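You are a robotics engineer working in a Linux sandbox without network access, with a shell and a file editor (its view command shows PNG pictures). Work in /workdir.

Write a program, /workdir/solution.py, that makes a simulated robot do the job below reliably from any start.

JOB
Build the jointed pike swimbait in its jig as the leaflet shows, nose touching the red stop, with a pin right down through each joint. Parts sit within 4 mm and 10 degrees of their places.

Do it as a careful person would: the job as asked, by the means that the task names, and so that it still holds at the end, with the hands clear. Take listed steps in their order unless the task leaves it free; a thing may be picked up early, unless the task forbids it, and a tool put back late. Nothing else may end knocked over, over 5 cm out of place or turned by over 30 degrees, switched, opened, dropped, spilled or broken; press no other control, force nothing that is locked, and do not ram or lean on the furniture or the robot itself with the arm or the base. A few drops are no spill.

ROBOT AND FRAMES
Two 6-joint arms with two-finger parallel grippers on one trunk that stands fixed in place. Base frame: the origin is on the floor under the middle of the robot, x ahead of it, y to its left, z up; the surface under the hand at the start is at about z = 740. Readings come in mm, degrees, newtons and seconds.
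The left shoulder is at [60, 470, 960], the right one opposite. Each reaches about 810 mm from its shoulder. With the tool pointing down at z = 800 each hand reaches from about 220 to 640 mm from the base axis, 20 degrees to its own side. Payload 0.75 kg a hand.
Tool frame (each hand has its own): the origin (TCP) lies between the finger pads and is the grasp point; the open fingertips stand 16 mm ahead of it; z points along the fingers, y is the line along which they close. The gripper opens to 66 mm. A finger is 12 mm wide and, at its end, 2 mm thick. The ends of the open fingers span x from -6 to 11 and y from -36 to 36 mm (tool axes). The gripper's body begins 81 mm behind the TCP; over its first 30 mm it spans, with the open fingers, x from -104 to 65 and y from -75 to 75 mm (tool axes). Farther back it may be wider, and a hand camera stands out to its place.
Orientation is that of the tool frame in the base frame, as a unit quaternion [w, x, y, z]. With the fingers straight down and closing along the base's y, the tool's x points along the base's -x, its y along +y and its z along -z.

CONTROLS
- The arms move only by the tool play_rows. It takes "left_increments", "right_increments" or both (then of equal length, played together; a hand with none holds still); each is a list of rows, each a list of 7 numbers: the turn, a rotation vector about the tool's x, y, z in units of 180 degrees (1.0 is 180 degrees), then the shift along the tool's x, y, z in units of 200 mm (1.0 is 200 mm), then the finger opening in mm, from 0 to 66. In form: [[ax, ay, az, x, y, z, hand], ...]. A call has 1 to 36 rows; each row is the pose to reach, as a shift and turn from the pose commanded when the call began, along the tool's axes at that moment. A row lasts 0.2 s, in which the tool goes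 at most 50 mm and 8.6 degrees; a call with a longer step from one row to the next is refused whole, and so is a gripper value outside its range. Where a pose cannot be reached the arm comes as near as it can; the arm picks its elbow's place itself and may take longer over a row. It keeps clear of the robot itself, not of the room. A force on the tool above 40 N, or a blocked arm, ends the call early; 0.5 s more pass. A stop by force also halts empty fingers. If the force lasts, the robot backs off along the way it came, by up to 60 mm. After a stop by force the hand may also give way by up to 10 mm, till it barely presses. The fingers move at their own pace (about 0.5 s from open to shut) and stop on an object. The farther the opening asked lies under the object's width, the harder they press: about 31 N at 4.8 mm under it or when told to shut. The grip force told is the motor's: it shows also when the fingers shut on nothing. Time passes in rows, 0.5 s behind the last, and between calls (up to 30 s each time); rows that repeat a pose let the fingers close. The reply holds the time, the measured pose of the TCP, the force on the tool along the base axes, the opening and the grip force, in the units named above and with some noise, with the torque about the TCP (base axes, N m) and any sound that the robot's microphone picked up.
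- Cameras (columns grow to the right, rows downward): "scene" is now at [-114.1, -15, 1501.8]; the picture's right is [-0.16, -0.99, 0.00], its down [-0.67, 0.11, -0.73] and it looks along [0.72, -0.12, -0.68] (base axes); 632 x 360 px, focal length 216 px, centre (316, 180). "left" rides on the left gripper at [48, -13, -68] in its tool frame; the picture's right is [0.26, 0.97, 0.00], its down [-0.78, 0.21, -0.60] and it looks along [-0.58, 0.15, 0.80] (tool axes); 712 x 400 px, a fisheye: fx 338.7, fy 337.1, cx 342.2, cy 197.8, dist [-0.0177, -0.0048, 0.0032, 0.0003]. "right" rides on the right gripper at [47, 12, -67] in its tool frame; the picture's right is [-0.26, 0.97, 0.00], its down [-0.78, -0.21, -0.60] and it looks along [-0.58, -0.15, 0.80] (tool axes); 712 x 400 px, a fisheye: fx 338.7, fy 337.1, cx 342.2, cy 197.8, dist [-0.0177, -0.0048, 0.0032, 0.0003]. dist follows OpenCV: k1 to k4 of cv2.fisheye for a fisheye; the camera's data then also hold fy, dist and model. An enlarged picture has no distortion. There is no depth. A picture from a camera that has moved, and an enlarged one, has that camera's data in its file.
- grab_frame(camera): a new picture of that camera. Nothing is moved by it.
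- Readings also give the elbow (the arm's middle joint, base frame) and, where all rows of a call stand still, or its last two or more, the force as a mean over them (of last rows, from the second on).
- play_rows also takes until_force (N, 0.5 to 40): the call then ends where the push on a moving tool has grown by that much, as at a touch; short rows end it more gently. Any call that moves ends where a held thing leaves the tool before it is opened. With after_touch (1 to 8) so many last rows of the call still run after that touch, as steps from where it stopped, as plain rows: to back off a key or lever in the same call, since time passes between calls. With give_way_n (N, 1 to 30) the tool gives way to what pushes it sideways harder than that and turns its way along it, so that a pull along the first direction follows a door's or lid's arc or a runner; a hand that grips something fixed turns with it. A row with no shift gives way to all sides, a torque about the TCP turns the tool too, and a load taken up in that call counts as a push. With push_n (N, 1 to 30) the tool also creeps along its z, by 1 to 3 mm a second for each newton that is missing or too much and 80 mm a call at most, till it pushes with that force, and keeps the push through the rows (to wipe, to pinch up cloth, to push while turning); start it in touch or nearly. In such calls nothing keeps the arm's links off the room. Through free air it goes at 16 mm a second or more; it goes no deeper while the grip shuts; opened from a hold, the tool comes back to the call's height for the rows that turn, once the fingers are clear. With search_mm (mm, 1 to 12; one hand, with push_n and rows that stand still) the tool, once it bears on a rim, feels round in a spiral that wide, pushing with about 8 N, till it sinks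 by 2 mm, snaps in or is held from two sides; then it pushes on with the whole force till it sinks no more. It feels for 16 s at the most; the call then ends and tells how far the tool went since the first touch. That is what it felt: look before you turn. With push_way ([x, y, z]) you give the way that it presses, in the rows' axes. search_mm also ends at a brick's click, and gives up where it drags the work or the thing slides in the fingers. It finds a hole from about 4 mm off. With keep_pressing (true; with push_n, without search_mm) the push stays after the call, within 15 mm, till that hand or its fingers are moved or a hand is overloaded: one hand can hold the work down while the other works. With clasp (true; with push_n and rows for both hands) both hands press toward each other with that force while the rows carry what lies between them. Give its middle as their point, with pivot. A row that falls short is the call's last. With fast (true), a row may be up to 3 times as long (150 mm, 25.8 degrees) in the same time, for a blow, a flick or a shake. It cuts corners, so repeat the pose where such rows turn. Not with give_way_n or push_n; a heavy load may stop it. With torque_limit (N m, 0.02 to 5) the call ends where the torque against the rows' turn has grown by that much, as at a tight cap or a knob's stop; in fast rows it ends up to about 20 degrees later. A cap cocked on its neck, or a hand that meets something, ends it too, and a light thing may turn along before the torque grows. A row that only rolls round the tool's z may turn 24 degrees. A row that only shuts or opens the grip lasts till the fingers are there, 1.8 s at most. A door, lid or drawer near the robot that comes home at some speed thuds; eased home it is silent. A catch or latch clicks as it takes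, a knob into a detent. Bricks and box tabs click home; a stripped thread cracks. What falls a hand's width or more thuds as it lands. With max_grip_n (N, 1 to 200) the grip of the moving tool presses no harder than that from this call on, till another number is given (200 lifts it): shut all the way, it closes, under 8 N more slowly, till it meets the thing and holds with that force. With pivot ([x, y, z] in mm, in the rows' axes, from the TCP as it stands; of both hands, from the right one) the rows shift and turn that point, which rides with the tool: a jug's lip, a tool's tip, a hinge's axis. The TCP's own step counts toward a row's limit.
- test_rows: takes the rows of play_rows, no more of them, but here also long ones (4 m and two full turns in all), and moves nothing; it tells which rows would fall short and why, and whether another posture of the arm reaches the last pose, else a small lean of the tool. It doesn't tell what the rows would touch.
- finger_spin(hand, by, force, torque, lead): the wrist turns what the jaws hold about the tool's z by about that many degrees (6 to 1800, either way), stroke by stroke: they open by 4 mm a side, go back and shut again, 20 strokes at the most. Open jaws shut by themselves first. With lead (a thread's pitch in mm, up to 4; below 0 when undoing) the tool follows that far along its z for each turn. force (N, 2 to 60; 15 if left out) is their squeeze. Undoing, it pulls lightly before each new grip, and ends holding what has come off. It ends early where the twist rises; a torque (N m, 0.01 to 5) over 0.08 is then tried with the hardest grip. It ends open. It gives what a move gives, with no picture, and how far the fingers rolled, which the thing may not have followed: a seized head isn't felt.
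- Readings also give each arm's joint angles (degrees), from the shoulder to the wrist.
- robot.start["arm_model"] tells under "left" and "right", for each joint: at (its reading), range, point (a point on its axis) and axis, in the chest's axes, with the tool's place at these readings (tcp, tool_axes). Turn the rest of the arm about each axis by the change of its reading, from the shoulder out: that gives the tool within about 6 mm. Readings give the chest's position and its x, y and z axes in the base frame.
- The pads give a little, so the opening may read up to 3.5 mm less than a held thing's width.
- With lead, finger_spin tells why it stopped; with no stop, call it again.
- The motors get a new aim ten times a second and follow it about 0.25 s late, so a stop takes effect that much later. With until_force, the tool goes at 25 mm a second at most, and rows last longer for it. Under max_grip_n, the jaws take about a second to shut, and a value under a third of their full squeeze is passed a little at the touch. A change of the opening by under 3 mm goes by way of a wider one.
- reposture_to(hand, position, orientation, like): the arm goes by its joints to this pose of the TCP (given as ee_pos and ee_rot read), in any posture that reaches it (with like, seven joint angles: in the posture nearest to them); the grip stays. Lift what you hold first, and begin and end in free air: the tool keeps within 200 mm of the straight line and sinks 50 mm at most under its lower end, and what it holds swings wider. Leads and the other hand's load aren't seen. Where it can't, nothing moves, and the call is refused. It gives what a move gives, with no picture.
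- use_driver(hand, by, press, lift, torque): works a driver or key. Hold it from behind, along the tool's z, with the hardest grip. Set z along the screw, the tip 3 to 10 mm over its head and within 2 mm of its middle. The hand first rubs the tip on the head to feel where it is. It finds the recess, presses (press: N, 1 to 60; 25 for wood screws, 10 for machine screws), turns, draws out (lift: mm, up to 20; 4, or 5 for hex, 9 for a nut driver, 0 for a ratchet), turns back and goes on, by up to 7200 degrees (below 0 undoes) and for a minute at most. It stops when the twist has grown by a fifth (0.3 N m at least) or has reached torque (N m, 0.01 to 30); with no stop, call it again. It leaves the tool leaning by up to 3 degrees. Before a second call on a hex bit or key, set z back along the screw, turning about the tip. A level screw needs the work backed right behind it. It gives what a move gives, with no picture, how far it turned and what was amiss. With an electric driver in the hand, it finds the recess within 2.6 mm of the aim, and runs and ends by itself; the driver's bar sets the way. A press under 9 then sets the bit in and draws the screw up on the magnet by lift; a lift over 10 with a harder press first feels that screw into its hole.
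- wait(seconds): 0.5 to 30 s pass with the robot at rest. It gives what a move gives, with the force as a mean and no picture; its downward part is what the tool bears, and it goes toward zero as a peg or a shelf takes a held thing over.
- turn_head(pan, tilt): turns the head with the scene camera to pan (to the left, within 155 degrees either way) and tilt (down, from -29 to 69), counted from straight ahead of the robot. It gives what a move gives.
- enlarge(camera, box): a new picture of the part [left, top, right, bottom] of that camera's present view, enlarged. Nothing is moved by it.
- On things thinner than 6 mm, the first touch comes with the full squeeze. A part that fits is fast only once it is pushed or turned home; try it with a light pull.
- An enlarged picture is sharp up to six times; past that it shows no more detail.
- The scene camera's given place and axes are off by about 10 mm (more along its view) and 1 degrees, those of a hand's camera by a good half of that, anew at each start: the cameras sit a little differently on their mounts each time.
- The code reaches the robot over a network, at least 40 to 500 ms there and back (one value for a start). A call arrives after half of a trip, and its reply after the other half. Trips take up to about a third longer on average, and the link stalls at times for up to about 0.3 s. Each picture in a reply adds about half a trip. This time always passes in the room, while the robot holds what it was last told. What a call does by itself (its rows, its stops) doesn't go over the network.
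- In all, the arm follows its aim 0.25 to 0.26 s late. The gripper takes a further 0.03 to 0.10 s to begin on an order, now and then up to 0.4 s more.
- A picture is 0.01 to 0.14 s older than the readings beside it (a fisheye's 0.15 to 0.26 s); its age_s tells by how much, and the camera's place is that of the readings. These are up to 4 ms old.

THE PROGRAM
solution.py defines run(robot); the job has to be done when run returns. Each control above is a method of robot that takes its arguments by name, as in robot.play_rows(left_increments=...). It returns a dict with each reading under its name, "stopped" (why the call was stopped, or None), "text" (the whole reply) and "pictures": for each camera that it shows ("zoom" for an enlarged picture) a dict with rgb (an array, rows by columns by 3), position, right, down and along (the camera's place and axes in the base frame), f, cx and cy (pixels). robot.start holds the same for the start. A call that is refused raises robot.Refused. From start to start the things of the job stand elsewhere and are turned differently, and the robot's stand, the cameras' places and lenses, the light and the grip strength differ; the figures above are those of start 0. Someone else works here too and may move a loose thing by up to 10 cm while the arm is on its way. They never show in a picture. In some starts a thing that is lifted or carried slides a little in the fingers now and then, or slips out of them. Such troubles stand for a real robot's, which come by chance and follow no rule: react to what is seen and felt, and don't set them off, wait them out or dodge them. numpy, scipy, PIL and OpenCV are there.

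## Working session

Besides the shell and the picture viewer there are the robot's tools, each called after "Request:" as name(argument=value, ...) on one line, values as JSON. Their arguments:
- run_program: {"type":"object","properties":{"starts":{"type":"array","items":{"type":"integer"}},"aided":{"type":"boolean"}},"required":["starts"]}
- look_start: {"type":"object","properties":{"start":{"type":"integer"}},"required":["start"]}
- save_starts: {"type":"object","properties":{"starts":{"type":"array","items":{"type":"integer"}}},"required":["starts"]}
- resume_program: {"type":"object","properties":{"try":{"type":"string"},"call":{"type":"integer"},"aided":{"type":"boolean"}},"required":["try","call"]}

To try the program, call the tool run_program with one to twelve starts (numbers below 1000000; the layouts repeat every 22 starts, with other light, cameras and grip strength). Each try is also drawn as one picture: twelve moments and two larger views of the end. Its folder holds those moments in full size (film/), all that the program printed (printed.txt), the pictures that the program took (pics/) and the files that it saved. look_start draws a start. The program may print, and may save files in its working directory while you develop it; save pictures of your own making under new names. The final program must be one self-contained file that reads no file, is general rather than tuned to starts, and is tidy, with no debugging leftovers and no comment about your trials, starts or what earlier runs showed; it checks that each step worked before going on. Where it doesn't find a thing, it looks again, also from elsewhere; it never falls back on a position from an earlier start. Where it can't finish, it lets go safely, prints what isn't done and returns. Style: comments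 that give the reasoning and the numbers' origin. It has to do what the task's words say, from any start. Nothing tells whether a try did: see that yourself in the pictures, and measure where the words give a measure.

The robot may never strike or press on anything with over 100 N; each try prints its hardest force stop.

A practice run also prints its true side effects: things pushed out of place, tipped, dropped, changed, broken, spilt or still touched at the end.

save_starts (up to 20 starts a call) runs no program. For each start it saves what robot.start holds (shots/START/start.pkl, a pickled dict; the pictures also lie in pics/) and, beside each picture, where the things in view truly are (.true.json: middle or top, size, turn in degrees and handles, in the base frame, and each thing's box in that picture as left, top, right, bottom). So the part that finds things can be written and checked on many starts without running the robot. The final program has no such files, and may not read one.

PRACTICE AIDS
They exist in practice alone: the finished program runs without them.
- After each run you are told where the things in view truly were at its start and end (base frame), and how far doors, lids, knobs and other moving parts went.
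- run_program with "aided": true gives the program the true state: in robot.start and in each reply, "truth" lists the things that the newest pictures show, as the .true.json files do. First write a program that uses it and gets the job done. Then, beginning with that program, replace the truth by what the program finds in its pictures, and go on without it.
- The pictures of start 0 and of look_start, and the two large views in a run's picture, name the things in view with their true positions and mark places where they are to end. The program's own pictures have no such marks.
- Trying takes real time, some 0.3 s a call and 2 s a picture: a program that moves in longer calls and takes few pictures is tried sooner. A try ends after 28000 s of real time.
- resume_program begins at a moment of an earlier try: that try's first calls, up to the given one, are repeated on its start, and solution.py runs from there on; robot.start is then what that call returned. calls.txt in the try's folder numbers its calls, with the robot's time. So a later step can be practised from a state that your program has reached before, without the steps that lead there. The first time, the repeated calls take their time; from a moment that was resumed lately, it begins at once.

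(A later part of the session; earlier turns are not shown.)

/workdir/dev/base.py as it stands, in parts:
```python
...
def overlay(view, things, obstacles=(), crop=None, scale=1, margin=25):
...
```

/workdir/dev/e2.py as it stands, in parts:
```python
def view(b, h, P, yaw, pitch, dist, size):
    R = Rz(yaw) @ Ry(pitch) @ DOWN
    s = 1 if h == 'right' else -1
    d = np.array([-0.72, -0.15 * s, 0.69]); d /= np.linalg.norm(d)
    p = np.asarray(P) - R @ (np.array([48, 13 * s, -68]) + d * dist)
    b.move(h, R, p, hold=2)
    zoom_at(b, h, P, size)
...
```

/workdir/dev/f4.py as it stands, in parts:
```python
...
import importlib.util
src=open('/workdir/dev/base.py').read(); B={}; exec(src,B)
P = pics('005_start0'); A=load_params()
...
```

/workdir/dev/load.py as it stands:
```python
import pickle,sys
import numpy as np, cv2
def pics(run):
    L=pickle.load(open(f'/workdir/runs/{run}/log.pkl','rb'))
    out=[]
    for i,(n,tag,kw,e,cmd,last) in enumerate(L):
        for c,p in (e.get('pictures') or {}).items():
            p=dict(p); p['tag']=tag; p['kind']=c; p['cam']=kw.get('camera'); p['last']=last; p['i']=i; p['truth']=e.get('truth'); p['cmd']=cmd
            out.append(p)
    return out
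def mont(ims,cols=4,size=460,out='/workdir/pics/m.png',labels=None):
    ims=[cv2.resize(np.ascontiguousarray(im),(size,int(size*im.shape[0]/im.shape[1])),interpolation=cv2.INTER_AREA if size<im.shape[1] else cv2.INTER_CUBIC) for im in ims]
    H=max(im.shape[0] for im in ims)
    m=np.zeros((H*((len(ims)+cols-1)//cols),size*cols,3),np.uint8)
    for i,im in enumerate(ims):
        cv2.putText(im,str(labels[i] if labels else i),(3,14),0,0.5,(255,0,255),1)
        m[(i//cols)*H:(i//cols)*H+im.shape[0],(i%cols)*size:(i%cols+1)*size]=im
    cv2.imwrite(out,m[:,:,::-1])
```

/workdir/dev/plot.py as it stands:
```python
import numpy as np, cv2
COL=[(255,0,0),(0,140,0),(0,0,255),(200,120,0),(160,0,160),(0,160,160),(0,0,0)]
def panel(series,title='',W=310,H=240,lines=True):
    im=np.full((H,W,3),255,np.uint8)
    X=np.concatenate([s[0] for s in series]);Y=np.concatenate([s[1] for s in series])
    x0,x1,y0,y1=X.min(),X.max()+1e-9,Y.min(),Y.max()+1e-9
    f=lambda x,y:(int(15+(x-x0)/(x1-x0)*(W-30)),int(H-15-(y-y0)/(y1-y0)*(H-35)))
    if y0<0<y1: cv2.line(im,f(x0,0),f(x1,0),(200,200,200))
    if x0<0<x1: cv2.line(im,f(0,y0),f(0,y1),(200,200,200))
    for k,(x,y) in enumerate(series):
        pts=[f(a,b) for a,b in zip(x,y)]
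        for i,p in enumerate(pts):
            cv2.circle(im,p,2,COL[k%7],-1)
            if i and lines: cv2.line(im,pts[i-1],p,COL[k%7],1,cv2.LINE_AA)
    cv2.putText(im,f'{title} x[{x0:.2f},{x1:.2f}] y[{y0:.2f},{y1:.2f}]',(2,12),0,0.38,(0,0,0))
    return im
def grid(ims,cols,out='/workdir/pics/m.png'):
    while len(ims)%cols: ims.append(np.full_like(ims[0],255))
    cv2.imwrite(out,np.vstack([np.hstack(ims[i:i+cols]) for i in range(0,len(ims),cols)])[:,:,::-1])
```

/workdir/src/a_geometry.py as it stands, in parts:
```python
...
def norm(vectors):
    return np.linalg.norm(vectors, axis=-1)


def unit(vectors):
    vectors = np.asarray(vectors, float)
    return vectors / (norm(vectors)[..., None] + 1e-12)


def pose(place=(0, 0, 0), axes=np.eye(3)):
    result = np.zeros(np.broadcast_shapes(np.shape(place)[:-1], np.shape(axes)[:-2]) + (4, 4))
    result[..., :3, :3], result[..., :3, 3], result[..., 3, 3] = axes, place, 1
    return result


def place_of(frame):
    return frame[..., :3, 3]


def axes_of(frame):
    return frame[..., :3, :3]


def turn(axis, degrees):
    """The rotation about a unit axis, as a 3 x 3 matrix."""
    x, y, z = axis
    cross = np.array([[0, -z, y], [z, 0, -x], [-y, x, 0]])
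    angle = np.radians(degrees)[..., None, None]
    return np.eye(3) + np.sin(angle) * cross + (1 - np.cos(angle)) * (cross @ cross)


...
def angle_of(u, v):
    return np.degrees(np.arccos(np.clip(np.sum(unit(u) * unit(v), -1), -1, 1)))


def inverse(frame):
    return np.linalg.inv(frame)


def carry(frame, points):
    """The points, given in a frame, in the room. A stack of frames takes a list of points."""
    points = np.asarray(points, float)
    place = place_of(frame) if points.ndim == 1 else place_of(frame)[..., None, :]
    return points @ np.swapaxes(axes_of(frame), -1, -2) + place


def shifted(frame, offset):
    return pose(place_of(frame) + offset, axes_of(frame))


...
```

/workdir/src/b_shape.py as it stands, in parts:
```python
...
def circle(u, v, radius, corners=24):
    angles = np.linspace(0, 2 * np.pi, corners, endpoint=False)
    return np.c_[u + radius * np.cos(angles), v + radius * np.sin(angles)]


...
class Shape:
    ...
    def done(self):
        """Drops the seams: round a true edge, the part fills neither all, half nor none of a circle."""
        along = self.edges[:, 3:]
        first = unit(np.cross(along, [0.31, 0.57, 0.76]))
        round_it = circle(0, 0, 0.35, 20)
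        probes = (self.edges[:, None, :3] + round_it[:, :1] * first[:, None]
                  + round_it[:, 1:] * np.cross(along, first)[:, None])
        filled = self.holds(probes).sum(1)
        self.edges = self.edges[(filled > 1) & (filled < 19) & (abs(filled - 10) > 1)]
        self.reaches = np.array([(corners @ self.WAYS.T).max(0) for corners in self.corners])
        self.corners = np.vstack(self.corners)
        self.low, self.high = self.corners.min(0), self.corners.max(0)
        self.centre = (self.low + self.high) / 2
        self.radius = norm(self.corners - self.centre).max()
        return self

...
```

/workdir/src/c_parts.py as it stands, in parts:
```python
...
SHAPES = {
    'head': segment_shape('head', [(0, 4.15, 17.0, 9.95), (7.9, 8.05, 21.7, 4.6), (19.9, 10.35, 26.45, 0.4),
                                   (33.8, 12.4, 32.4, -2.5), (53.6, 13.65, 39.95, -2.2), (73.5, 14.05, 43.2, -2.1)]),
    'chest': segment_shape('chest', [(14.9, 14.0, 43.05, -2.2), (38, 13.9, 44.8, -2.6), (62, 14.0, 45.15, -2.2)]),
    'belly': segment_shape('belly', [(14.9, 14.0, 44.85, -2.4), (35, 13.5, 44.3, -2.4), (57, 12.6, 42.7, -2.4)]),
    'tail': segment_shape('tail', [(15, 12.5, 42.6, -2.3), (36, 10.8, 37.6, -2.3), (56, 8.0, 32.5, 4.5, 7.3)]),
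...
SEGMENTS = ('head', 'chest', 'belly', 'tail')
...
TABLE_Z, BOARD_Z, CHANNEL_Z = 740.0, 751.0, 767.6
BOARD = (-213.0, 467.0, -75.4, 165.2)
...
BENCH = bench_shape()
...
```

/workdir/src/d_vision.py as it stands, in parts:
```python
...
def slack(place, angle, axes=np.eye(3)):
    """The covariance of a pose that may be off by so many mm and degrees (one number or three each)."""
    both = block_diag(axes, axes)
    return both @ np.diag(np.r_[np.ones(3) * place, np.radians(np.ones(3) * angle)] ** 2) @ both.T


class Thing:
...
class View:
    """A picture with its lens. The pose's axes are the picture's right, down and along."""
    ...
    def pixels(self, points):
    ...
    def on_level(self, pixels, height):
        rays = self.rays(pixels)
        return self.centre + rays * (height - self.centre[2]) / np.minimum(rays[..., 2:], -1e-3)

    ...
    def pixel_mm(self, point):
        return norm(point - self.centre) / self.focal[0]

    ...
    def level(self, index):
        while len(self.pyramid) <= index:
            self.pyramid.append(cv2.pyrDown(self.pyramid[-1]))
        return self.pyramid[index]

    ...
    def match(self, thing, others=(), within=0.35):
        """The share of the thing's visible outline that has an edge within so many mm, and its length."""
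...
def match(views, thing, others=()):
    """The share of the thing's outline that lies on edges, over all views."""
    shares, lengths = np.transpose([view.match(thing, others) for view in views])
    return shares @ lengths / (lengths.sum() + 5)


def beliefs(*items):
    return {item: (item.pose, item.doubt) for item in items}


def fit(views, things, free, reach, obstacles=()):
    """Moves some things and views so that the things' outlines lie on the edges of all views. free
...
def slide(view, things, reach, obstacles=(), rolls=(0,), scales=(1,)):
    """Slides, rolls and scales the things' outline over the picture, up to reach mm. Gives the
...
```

```bash
cd /workdir && cat > src/f_find.py <<'E'


# ---------------------------------------------------------------------------------------------
# Finding the bench and the loose parts.
# ---------------------------------------------------------------------------------------------

# How a segment can lie: upright, on either flank, or standing on its rear end.
RESTS = {'upright': np.eye(3), 'left flank': turn(X, -90), 'right flank': turn(X, 90), 'end': turn(Y, 90)}


def colour_masks(view):
    """The blue of the mat and the green of the segments. In the view's two colour channels the mat
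    reads about (0.15, -0.33), the table (-0.26, 0.44) and a segment (0.24, 0.5)."""
    _, greenness, yellowness = cv2.GaussianBlur(view.level(0), (0, 0), 1.0).transpose(2, 0, 1)
    return (yellowness < -0.15) & (greenness > -0.05), (greenness > 0.03) & (yellowness > 0.18)


def patches(mask, least):
    """The pixels of each connected patch that has at least so many, the largest first."""
    count, labels, stats, _ = cv2.connectedComponentsWithStats(np.uint8(mask))
    order = sorted(range(1, count), key=lambda label: -stats[label, cv2.CC_STAT_AREA])
    return [np.argwhere(labels == label)[:, ::-1] for label in order if stats[label, cv2.CC_STAT_AREA] >= least]


def find_bench(view):
    """The bench in a scene picture, or None. The view is moved a little to stand right against it."""
    mats = patches(colour_masks(view)[0], 0.01 * view.size.prod())
    if not mats:
        return None
    flat = view.on_level(cv2.convexHull(np.int32(mats[0]))[:, 0], BOARD_Z)
    corners = cv2.boxPoints(cv2.minAreaRect(np.float32(flat[:, :2])))
    side = max(corners[1] - corners[0], corners[2] - corners[1], key=norm)
    given, tries = view.pose, []
    for way in (side, -side):
        axes = turn(Z, np.degrees(np.arctan2(way[1], way[0])))
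        middle = axes @ [(BOARD[0] + BOARD[1]) / 2, (BOARD[2] + BOARD[3]) / 2, 0]
        bench = Thing(BENCH, pose(np.r_[corners.mean(0), CHANNEL_Z] - middle, axes), slack([30, 30, 0.1], [0.01, 0.01, 3]))
        view.pose = given
        fit([view], [bench], {**beliefs(bench), view: (given, slack(15, 1.2))}, 20)
        tries.append((view.match(bench, within=1.2)[0], bench, view.pose))
    score, bench, view.pose = max(tries, key=lambda found: found[0])
    return bench if score > 0.55 else None


def inside_board(bench, points):
    """How many mm inside the board's edge a point lies, as seen from above."""
    x, y, _ = np.moveaxis(carry(inverse(bench.pose), points), -1, 0)
    return np.min([x - BOARD[0], BOARD[1] - x, y - BOARD[2], BOARD[3] - y], 0)


def ground_under(bench, points):
    return np.where(inside_board(bench, points) > 0, BOARD_Z, TABLE_Z)


def resting(shape, axes, spot, ground):
    """The pose of a shape that has these axes, its middle over a spot and its foot on the ground."""
    place = spot - axes @ shape.centre
    place[..., 2] = ground - (axes[..., 2, :] @ shape.corners.T).min(-1)
    return pose(place, axes)


def lay_in_sight(view, bench, thing):
    """Moves a thing along the line of sight till it rests on the board or the table."""
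    for _ in range(2):
        ground = ground_under(bench, thing.centre)
        height = carry(resting(thing.shape, axes_of(thing.pose), thing.centre, ground), thing.pivot)[2]
        thing.pose = shifted(thing.pose, view.on_level(view.pixels(thing.centre), height) - thing.centre)
    # With one end on the board's 11 mm edge, a part lies higher and leans by up to 20 degrees.
    on_edge = abs(inside_board(bench, thing.centre)) < 35
    thing.doubt = slack([10, 10, 5], [12, 12, 15]) if on_edge else slack([10, 10, 1.5], [4, 4, 15])


def recognise(view, bench, pixel, colour, kinds, obstacles):
    """Tries each kind of part in every way that it can lie at a pixel. Gives for each kind the thing
    that suits the picture best and its score. colour marks the pixels that the parts' colour has."""
    around = np.zeros(colour.shape, np.uint8)
    centre = view.on_level(pixel, BOARD_Z + 15)
    cv2.circle(around, np.int32(pixel), int(36 / view.pixel_mm(centre)), 1, -1)
    wanted = colour & (around > 0)

    def filling(thing):
        """The share of the colour near by that the thing covers, and of its cover that has the colour."""
        cover = view.cover(thing)
        return (cover & wanted).sum() / (wanted.sum() + 1) * min(1, 0.4 + (cover & colour).sum() / (cover.sum() + 1))

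    best = {}
    for kind in kinds:
        tries = []
        for rest, yaw in itertools.product(RESTS.values(), range(0, 360, 15)):
            thing = Thing(SHAPES[kind], resting(SHAPES[kind], turn(Z, yaw) @ rest, centre, BOARD_Z))
            thing.pose = shifted(thing.pose, centre - thing.centre)
            lay_in_sight(view, bench, thing)
            motion, score = slide(view, [thing], 16)
            thing.pose = motion @ thing.pose
            tries.append((score * filling(thing), thing))
        fits = []
        for _, thing in sorted(tries, key=lambda found: -found[0])[:6]:
            lay_in_sight(view, bench, thing)
            fit([view], [thing], beliefs(thing), 5, obstacles)
            fits.append((view.match(thing, obstacles)[0] * np.sqrt(filling(thing)), thing))
        best[kind] = max(fits, key=lambda found: found[0])
    return best
E
cat > dev/t1.py <<'E'
exec(open('/workdir/dev/base.py').read())
ims=[];R=[]
for s in map(int,sys.argv[1:]):
    L=pickle.load(open(f'runs/015_start{s}/log.pkl','rb'))
    v=View(L[1]); g=v.pose; t0=time.time(); b=find_bench(v); fix=v.pose@inverse(g)
    print('start',s,'bench',place_of(b.pose),'match %.2f'%v.match(b,within=1.2)[0],'t %.1f'%(time.time()-t0))
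    T=[t for t in L[0]['truth'] if t['name'].startswith('pike')]
    sh={4:50,14:50,8:-50}.get(s,0)
    toroom=b.pose@inverse(pose([485,175.5+sh,CHANNEL_Z],turn(Z,-90)))
    for p,t in zip(L[2:6],T):
        z=View(p); z.pose=fix@z.pose; c=carry(toroom,np.array(t['centre'],float))
        green=colour_masks(z)[1]
        pa=min(patches(green,150),key=lambda q:norm(q-z.pixels(c)).min())
        t0=time.time(); best=recognise(z,b,pa.mean(0),green,SEGMENTS,[b])
        k=max(best,key=lambda k:best[k][0]); th=best[k][1]; name=t['name'].split()[1]
        P=inverse(toroom)@best[name][1].pose
        print('  ',name,'OK ' if k==name else 'BAD',' '.join('%.2f'%best[k][0] for k in SEGMENTS),'d',carry(P,SHAPES[name].centre)-t['centre'],'yaw %.0f/%.0f tilt %.0f/%.0f'%(np.degrees(np.arctan2(P[1,0],P[0,0])),t['yaw'],angle_of(P[:3,2],Z),t['tilt']),'t %.1f'%(time.time()-t0),flush=True)
        ims.append(overlay(z,[th],[b],crop=True,margin=12))
mont(ims,8,240,out='/workdir/pics/m%s.png'%sys.argv[1])
E
export OMP_NUM_THREADS=1; python3 dev/t1.py 1 2 3 4 6 7 > /tmp/a & python3 dev/t1.py 8 9 10 12 16 18 > /tmp/b; wait; cat /tmp/a /tmp/b
```

```text
start 1 bench [498.78 187.3  767.6 ] match 0.66 t 0.1
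   head OK  0.73 0.36 0.45 0.36 d [-0.1  -0.64  0.36] yaw -76/-76 tilt 0/0 t 2.7
   chest OK  0.47 0.72 0.52 0.36 d [ 0.6  -0.46 -0.14] yaw -9/-9 tilt 1/0 t 2.5
   belly OK  0.45 0.55 0.77 0.34 d [ 1.72 -2.58 -3.69] yaw 149/150 tilt 1/0 t 2.6
   tail OK  0.34 0.34 0.37 0.67 d [-0.15 -1.53  0.2 ] yaw -116/-115 tilt 1/0 t 2.6
start 2 bench [484.31 165.81 767.6 ] match 0.70 t 0.1
   head OK  0.79 0.51 0.48 0.34 d [-0.08 -1.13  0.79] yaw 177/177 tilt 1/0 t 2.7
   chest OK  0.47 0.69 0.42 0.34 d [ 0.41 -0.51  0.25] yaw -134/-134 tilt 0/0 t 2.7
   belly OK  0.40 0.39 0.73 0.34 d [ 2.12 -0.48 -3.85] yaw -26/-25 tilt 18/17 t 2.6
   tail OK  0.38 0.37 0.41 0.68 d [-0.8  -2.05  0.86] yaw 32/34 tilt 91/90 t 2.7
start 3 bench [491.24 182.99 767.6 ] match 0.74 t 0.1
   head OK  0.73 0.49 0.48 0.36 d [ 5.07  2.71 -8.27] yaw 149/150 tilt 19/18 t 2.7
   chest OK  0.51 0.77 0.50 0.37 d [ 2.45  0.78 -3.18] yaw 95/95 tilt 1/0 t 2.6
   belly OK  0.43 0.53 0.78 0.40 d [ 2.58 -2.65 -3.97] yaw 14/14 tilt 0/0 t 2.6
   tail OK  0.37 0.37 0.39 0.76 d [-1.1  -1.36  0.98] yaw -51/-49 tilt 1/0 t 2.6
start 4 bench [486.13 234.15 767.6 ] match 0.65 t 0.1
   head OK  0.65 0.51 0.47 0.30 d [-1.12 -0.89  8.62] yaw -156/-167 tilt 102/8 t 2.6
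   chest OK  0.44 0.72 0.52 0.39 d [ 0.74 -0.58 -0.19] yaw 65/66 tilt 1/0 t 2.7
   belly OK  0.36 0.40 0.72 0.40 d [ 0.37 -0.97  0.08] yaw -39/-39 tilt 2/0 t 2.7
   tail OK  0.31 0.37 0.40 0.67 d [ 1.11  0.   -1.81] yaw -32/-30 tilt 0/0 t 2.6
start 6 bench [486.36 185.79 767.6 ] match 0.72 t 0.1
   head OK  0.67 0.32 0.37 0.38 d [-1.3  -1.07  2.7 ] yaw 52/55 tilt 94/92 t 2.7
   chest OK  0.52 0.75 0.56 0.36 d [-0.05 -1.29 -0.05] yaw -4/-5 tilt 2/0 t 2.8
   belly OK  0.41 0.41 0.74 0.39 d [ 3.36 -3.09 -3.36] yaw -83/-83 tilt 1/0 t 2.7
   tail OK  0.41 0.45 0.63 0.72 d [-3.03 -1.83  4.16] yaw 102/99 tilt 2/0 t 2.7
start 7 bench [486.83 173.62 767.6 ] match 0.72 t 0.1
   head OK  0.82 0.33 0.47 0.39 d [ 1.58  0.49 -2.1 ] yaw 140/139 tilt 0/0 t 2.6
   chest OK  0.51 0.79 0.55 0.38 d [ 3.28  0.97 -2.65] yaw -8/-8 tilt 1/0 t 2.5
   belly OK  0.57 0.60 0.81 0.38 d [ 2.74 -3.28 -2.16] yaw -1/-1 tilt 1/0 t 2.8
   tail OK  0.60 0.47 0.41 0.80 d [ 1.9  -0.24 -3.54] yaw 12/11 tilt 7/7 t 2.6
start 8 bench [495.04 118.18 767.6 ] match 0.75 t 0.1
   head OK  0.79 0.37 0.37 0.30 d [-0.96 -0.7   0.83] yaw -127/-127 tilt 0/0 t 2.7
   chest OK  0.35 0.72 0.46 0.37 d [ 5.65  2.34 -6.86] yaw -72/-71 tilt 17/17 t 2.6
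   belly OK  0.56 0.49 0.72 0.43 d [ 2.92 -0.71 -4.89] yaw 5/5 tilt 21/21 t 2.7
   tail OK  0.43 0.36 0.37 0.69 d [-2.26 -1.7   2.81] yaw 126/125 tilt 2/0 t 2.7
start 9 bench [482.35 180.92 767.6 ] match 0.73 t 0.1
   head OK  0.59 0.34 0.40 0.26 d [-1.   -1.02  1.03] yaw 127/127 tilt 91/90 t 2.6
   chest OK  0.51 0.75 0.52 0.33 d [ 1.27 -0.84 -0.11] yaw -43/-43 tilt 1/0 t 2.6
   belly OK  0.44 0.52 0.75 0.39 d [ 0.19 -2.3  -0.21] yaw 10/10 tilt 0/0 t 2.8
   tail OK  0.41 0.39 0.36 0.71 d [-0.54 -1.68 -0.  ] yaw -118/-118 tilt 0/0 t 2.7
start 10 bench [497.97 167.09 767.6 ] match 0.71 t 0.1
   head OK  0.69 0.35 0.42 0.29 d [ 3.68  1.71 -3.67] yaw 30/30 tilt 1/0 t 2.8
   chest OK  0.37 0.68 0.48 0.47 d [-0.35 -0.68 -0.82] yaw 22/23 tilt 91/90 t 2.6
   belly OK  0.46 0.49 0.82 0.37 d [ 0.3  -1.54 -1.22] yaw -98/-97 tilt 0/0 t 2.7
   tail OK  0.49 0.34 0.44 0.74 d [-0.7  -0.28  0.  ] yaw -161/-161 tilt 0/0 t 2.5
start 12 bench [485.06 176.31 767.6 ] match 0.70 t 0.1
   head OK  0.81 0.50 0.55 0.39 d [ 1.47 -0.32 -2.69] yaw 27/27 tilt 11/16 t 2.5
   chest OK  0.54 0.84 0.57 0.41 d [ 0.87 -0.62 -1.07] yaw -85/-85 tilt 1/0 t 2.7
   belly OK  0.42 0.51 0.77 0.42 d [-0.3  -1.4  -0.24] yaw 13/14 tilt 1/0 t 2.7
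   tail OK  0.45 0.40 0.43 0.76 d [-0.63 -1.06  0.91] yaw -98/-97 tilt 1/0 t 2.5
start 16 bench [493.62 173.45 767.6 ] match 0.70 t 0.1
   head OK  0.80 0.43 0.43 0.37 d [ 1.59  0.39 -2.22] yaw 55/54 tilt 0/0 t 2.7
   chest OK  0.52 0.76 0.56 0.37 d [ 0.47 -0.31 -0.04] yaw -8/-9 tilt 2/0 t 2.5
   belly OK  0.39 0.34 0.81 0.41 d [ 1.74 -0.71 -2.27] yaw -110/-109 tilt 0/0 t 2.5
   tail OK  0.49 0.48 0.49 0.80 d [ 2.07  0.06 -1.31] yaw -136/-136 tilt 1/0 t 2.6
start 18 bench [483.36 172.15 767.6 ] match 0.70 t 0.1
   head OK  0.72 0.49 0.54 0.40 d [-1.25 -0.43  1.15] yaw -79/-80 tilt 89/90 t 2.9
   chest OK  0.53 0.81 0.52 0.39 d [ 3.18  1.21 -3.29] yaw 165/165 tilt 1/0 t 2.8
   belly OK  0.55 0.56 0.80 0.45 d [-0.65 -0.53  0.35] yaw -109/-108 tilt 89/90 t 2.7
   tail OK  0.48 0.52 0.52 0.79 d [-0.93 -1.2   0.8 ] yaw -67/-68 tilt 1/0 t 2.5
```

```bash
cd /workdir && python3 - <<'E'
s=open('src/f_find.py').read()
a=s.index('def ground_under'); 
s=s[:a]+'''def resting(bench, shape, axes, spot):
    """The pose of a shape with its middle over a spot, let down on the board or the table."""
    points = (shape.surface - shape.centre) @ np.swapaxes(axes, -1, -2)
    ground = np.where(inside_board(bench, points + spot) > 0, BOARD_Z, TABLE_Z)
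    height = (ground - points[..., 2]).max(-1)
    return pose(spot * [1, 1, 0] + height[..., None] * Z - axes @ shape.centre, axes)


def laid(view, bench, shape, axes, pixel):
    """A thing that shows at a pixel. Across the board's edge it tips outward as long as it sinks."""
    spot = view.on_level(pixel, BOARD_Z + 15)
    for _ in range(2):
        inward = unit(inside_board(bench, spot + np.eye(3)) - inside_board(bench, spot))
        on_edge = abs(inside_board(bench, spot)) < shape.radius
        poses = resting(bench, shape, turn(np.cross(inward, Z), np.arange(0, 24 if on_edge else 1, 3)) @ axes, spot)
        heights = carry(poses, shape.centre)[:, 2]
        lowest = np.argmax(np.diff(heights, append=np.inf) > 0)
        spot = view.on_level(pixel, heights[lowest])
    doubt = slack([10, 10, 2], [8, 8, 15]) if on_edge else slack([10, 10, 0.7], [4, 4, 15])
    return Thing(shape, pose(spot - axes_of(poses[lowest]) @ shape.centre, axes_of(poses[lowest])), doubt)


def recognise(view, bench, pixel, colour, shape, obstacles):
    """Tries a shape in every way that it can lie at a pixel. Gives the best score and its thing.
    colour marks the pixels that have the shape's colour."""
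    around = np.zeros(colour.shape, np.uint8)
    cv2.circle(around, np.int32(pixel), int(36 / view.pixel_mm(view.on_level(pixel, BOARD_Z + 15))), 1, -1)
    wanted = colour & (around > 0)

    def filling(thing):
        """The share of the colour near by that the thing covers; less if little of it is coloured."""
        cover = view.cover(thing)
        return (cover & wanted).sum() / (wanted.sum() + 1) * min(1, 0.4 + (cover & colour).sum() / (cover.sum() + 1))

    tries, fits = [], []
    for rest, yaw in itertools.product(RESTS.values(), range(0, 360, 15)):
        thing = laid(view, bench, shape, turn(Z, yaw) @ rest, pixel)
        motion, score = slide(view, [thing], 16)
        thing.pose = motion @ thing.pose
        tries.append((score * filling(thing), turn(Z, yaw) @ rest, view.pixels(thing.centre)))
    for _, axes, at in sorted(tries, key=lambda found: -found[0])[:8]:
        thing = laid(view, bench, shape, axes, at)
        fit([view], [thing], beliefs(thing), 5, obstacles)
        fits.append((view.match(thing, obstacles)[0] * np.sqrt(filling(thing)), thing))
    return max(fits, key=lambda found: found[0])
'''
open('src/f_find.py','w').write(s)
s=open('src/b_shape.py').read()
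s=s.replace("""        self.low, self.high =""","""        self.surface = np.vstack([self.edges[::3, :3], *(skin[::3, ::3, :3].reshape(-1, 3) for skin in self.skins)])
        self.low, self.high =""")
open('src/b_shape.py','w').write(s)
s=open('dev/t1.py').read()
s=s.replace("best=recognise(z,b,pa.mean(0),green,SEGMENTS,[b])","best={k:recognise(z,b,pa.mean(0),green,SHAPES[k],[b]) for k in SEGMENTS}")
open('dev/t1.py','w').write(s)
E
export OMP_NUM_THREADS=1; python3 dev/t1.py 2 3 4 > /tmp/a & python3 dev/t1.py 8 12 6 > /tmp/b; wait; cat /tmp/a /tmp/b
python3 - <<'E'
exec(open('/workdir/dev/base.py').read())
for s in (1,2,3,4,6,7,8,9,10,12,16,18):
    L=pickle.load(open(f'runs/015_start{s}/log.pkl','rb'))
    v=View(L[1]); g=v.pose; b=find_bench(v); fix=v.pose@inverse(g)
    w=View(L[0]); w.pose=fix@w.pose
    c=v.level(0); m=(c[...,0]>np.percentile(c[...,0],85))&(abs(c[...,1]+0.03)<0.1)&(abs(c[...,2])<0.2)
    P=[p for p in patches(m,500) if p[:,1].min()<5]
    p=max(P,key=lambda p:p[:,1].max()); q=carry(inverse(b.pose),v.on_level(p,740)); low=q[q[:,1]<q[:,1].min()+25]
    print(s,'foot y %.0f x %.0f..%.0f'%(q[:,1].min(),low[:,0].min(),low[:,0].max()))
E
```

```text
start 2 bench [484.31 165.81 767.6 ] match 0.70 t 0.1
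   head OK  0.78 0.51 0.48 0.35 d [ 0.14 -1.08  0.56] yaw 177/177 tilt 1/0 t 2.7
   chest OK  0.46 0.70 0.41 0.39 d [ 0.27 -0.53  0.46] yaw -134/-134 tilt 0/0 t 2.7
   belly OK  0.39 0.37 0.73 0.36 d [ 1.5  -0.64 -2.98] yaw -26/-25 tilt 18/17 t 2.8
   tail OK  0.48 0.37 0.42 0.68 d [-1.23 -2.32  1.33] yaw 32/34 tilt 92/90 t 2.7
start 3 bench [491.24 182.99 767.6 ] match 0.74 t 0.1
   head OK  0.73 0.49 0.48 0.40 d [ 0.29 -0.48 -1.6 ] yaw 149/150 tilt 19/18 t 2.7
   chest OK  0.51 0.78 0.50 0.37 d [ 0.37 -0.42 -0.71] yaw 95/95 tilt 1/0 t 3.0
   belly OK  0.43 0.51 0.77 0.37 d [ 0.17 -1.74 -0.92] yaw 13/14 tilt 0/0 t 2.8
   tail OK  0.38 0.37 0.42 0.76 d [-0.59 -1.15  0.29] yaw -51/-49 tilt 1/0 t 2.6
start 4 bench [486.13 234.15 767.6 ] match 0.65 t 0.1
   head OK  0.81 0.50 0.45 0.34 d [-0.91 -1.14  1.66] yaw -168/-167 tilt 8/8 t 2.5
   chest OK  0.44 0.72 0.50 0.39 d [ 0.27 -0.69  0.33] yaw 65/66 tilt 2/0 t 2.4
   belly OK  0.41 0.42 0.72 0.40 d [ 0.7  -0.84 -0.35] yaw -39/-39 tilt 2/0 t 2.6
   tail OK  0.38 0.36 0.39 0.67 d [-0.1  -0.82 -0.2 ] yaw -32/-30 tilt 2/0 t 2.6
start 8 bench [495.04 118.18 767.6 ] match 0.75 t 0.1
   head OK  0.79 0.36 0.34 0.29 d [-0.83 -0.69  0.64] yaw -127/-127 tilt 0/0 t 2.7
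   chest OK  0.44 0.70 0.46 0.36 d [ 1.79  0.21 -2.16] yaw -72/-71 tilt 17/17 t 2.6
   belly OK  0.48 0.50 0.68 0.42 d [ 0.97 -0.65 -1.74] yaw 4/5 tilt 22/21 t 2.6
   tail OK  0.50 0.31 0.37 0.68 d [-0.49 -1.48  1.07] yaw 126/125 tilt 2/0 t 2.8
start 12 bench [485.06 176.31 767.6 ] match 0.70 t 0.1
   head OK  0.81 0.49 0.56 0.37 d [-1.26 -1.64  1.42] yaw 27/27 tilt 14/16 t 2.9
   chest OK  0.50 0.83 0.58 0.40 d [ 0.08 -0.76  0.04] yaw -86/-85 tilt 1/0 t 2.9
   belly OK  0.45 0.51 0.77 0.40 d [-0.67 -1.26  0.24] yaw 13/14 tilt 1/0 t 2.8
   tail OK  0.50 0.40 0.44 0.75 d [-0.02 -0.77  0.15] yaw -98/-97 tilt 1/0 t 2.6
start 6 bench [486.36 185.79 767.6 ] match 0.72 t 0.1
   head OK  0.66 0.33 0.39 0.38 d [-1.2  -1.21  2.07] yaw 53/55 tilt 94/92 t 2.5
   chest OK  0.52 0.74 0.56 0.37 d [-0.33 -1.45  0.36] yaw -4/-5 tilt 2/0 t 2.4
   belly OK  0.41 0.37 0.74 0.40 d [ 0.85 -2.02 -0.67] yaw -83/-83 tilt 1/0 t 2.6
   tail OK  0.34 0.43 0.45 0.71 d [-1.21 -1.32  1.43] yaw 102/99 tilt 2/0 t 2.6
1 foot y 231 x -115..315
2 foot y 200 x -118..311
3 foot y 211 x 17..344
4 foot y 223 x -22..388
6 foot y 191 x -136..174
7 foot y 203 x -122..307
8 foot y 205 x -12..414
9 foot y 203 x -68..310
10 foot y 193 x -141..150
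12 foot y 204 x 10..291
16 foot y 213 x -166..80
18 foot y 210 x -106..320
```

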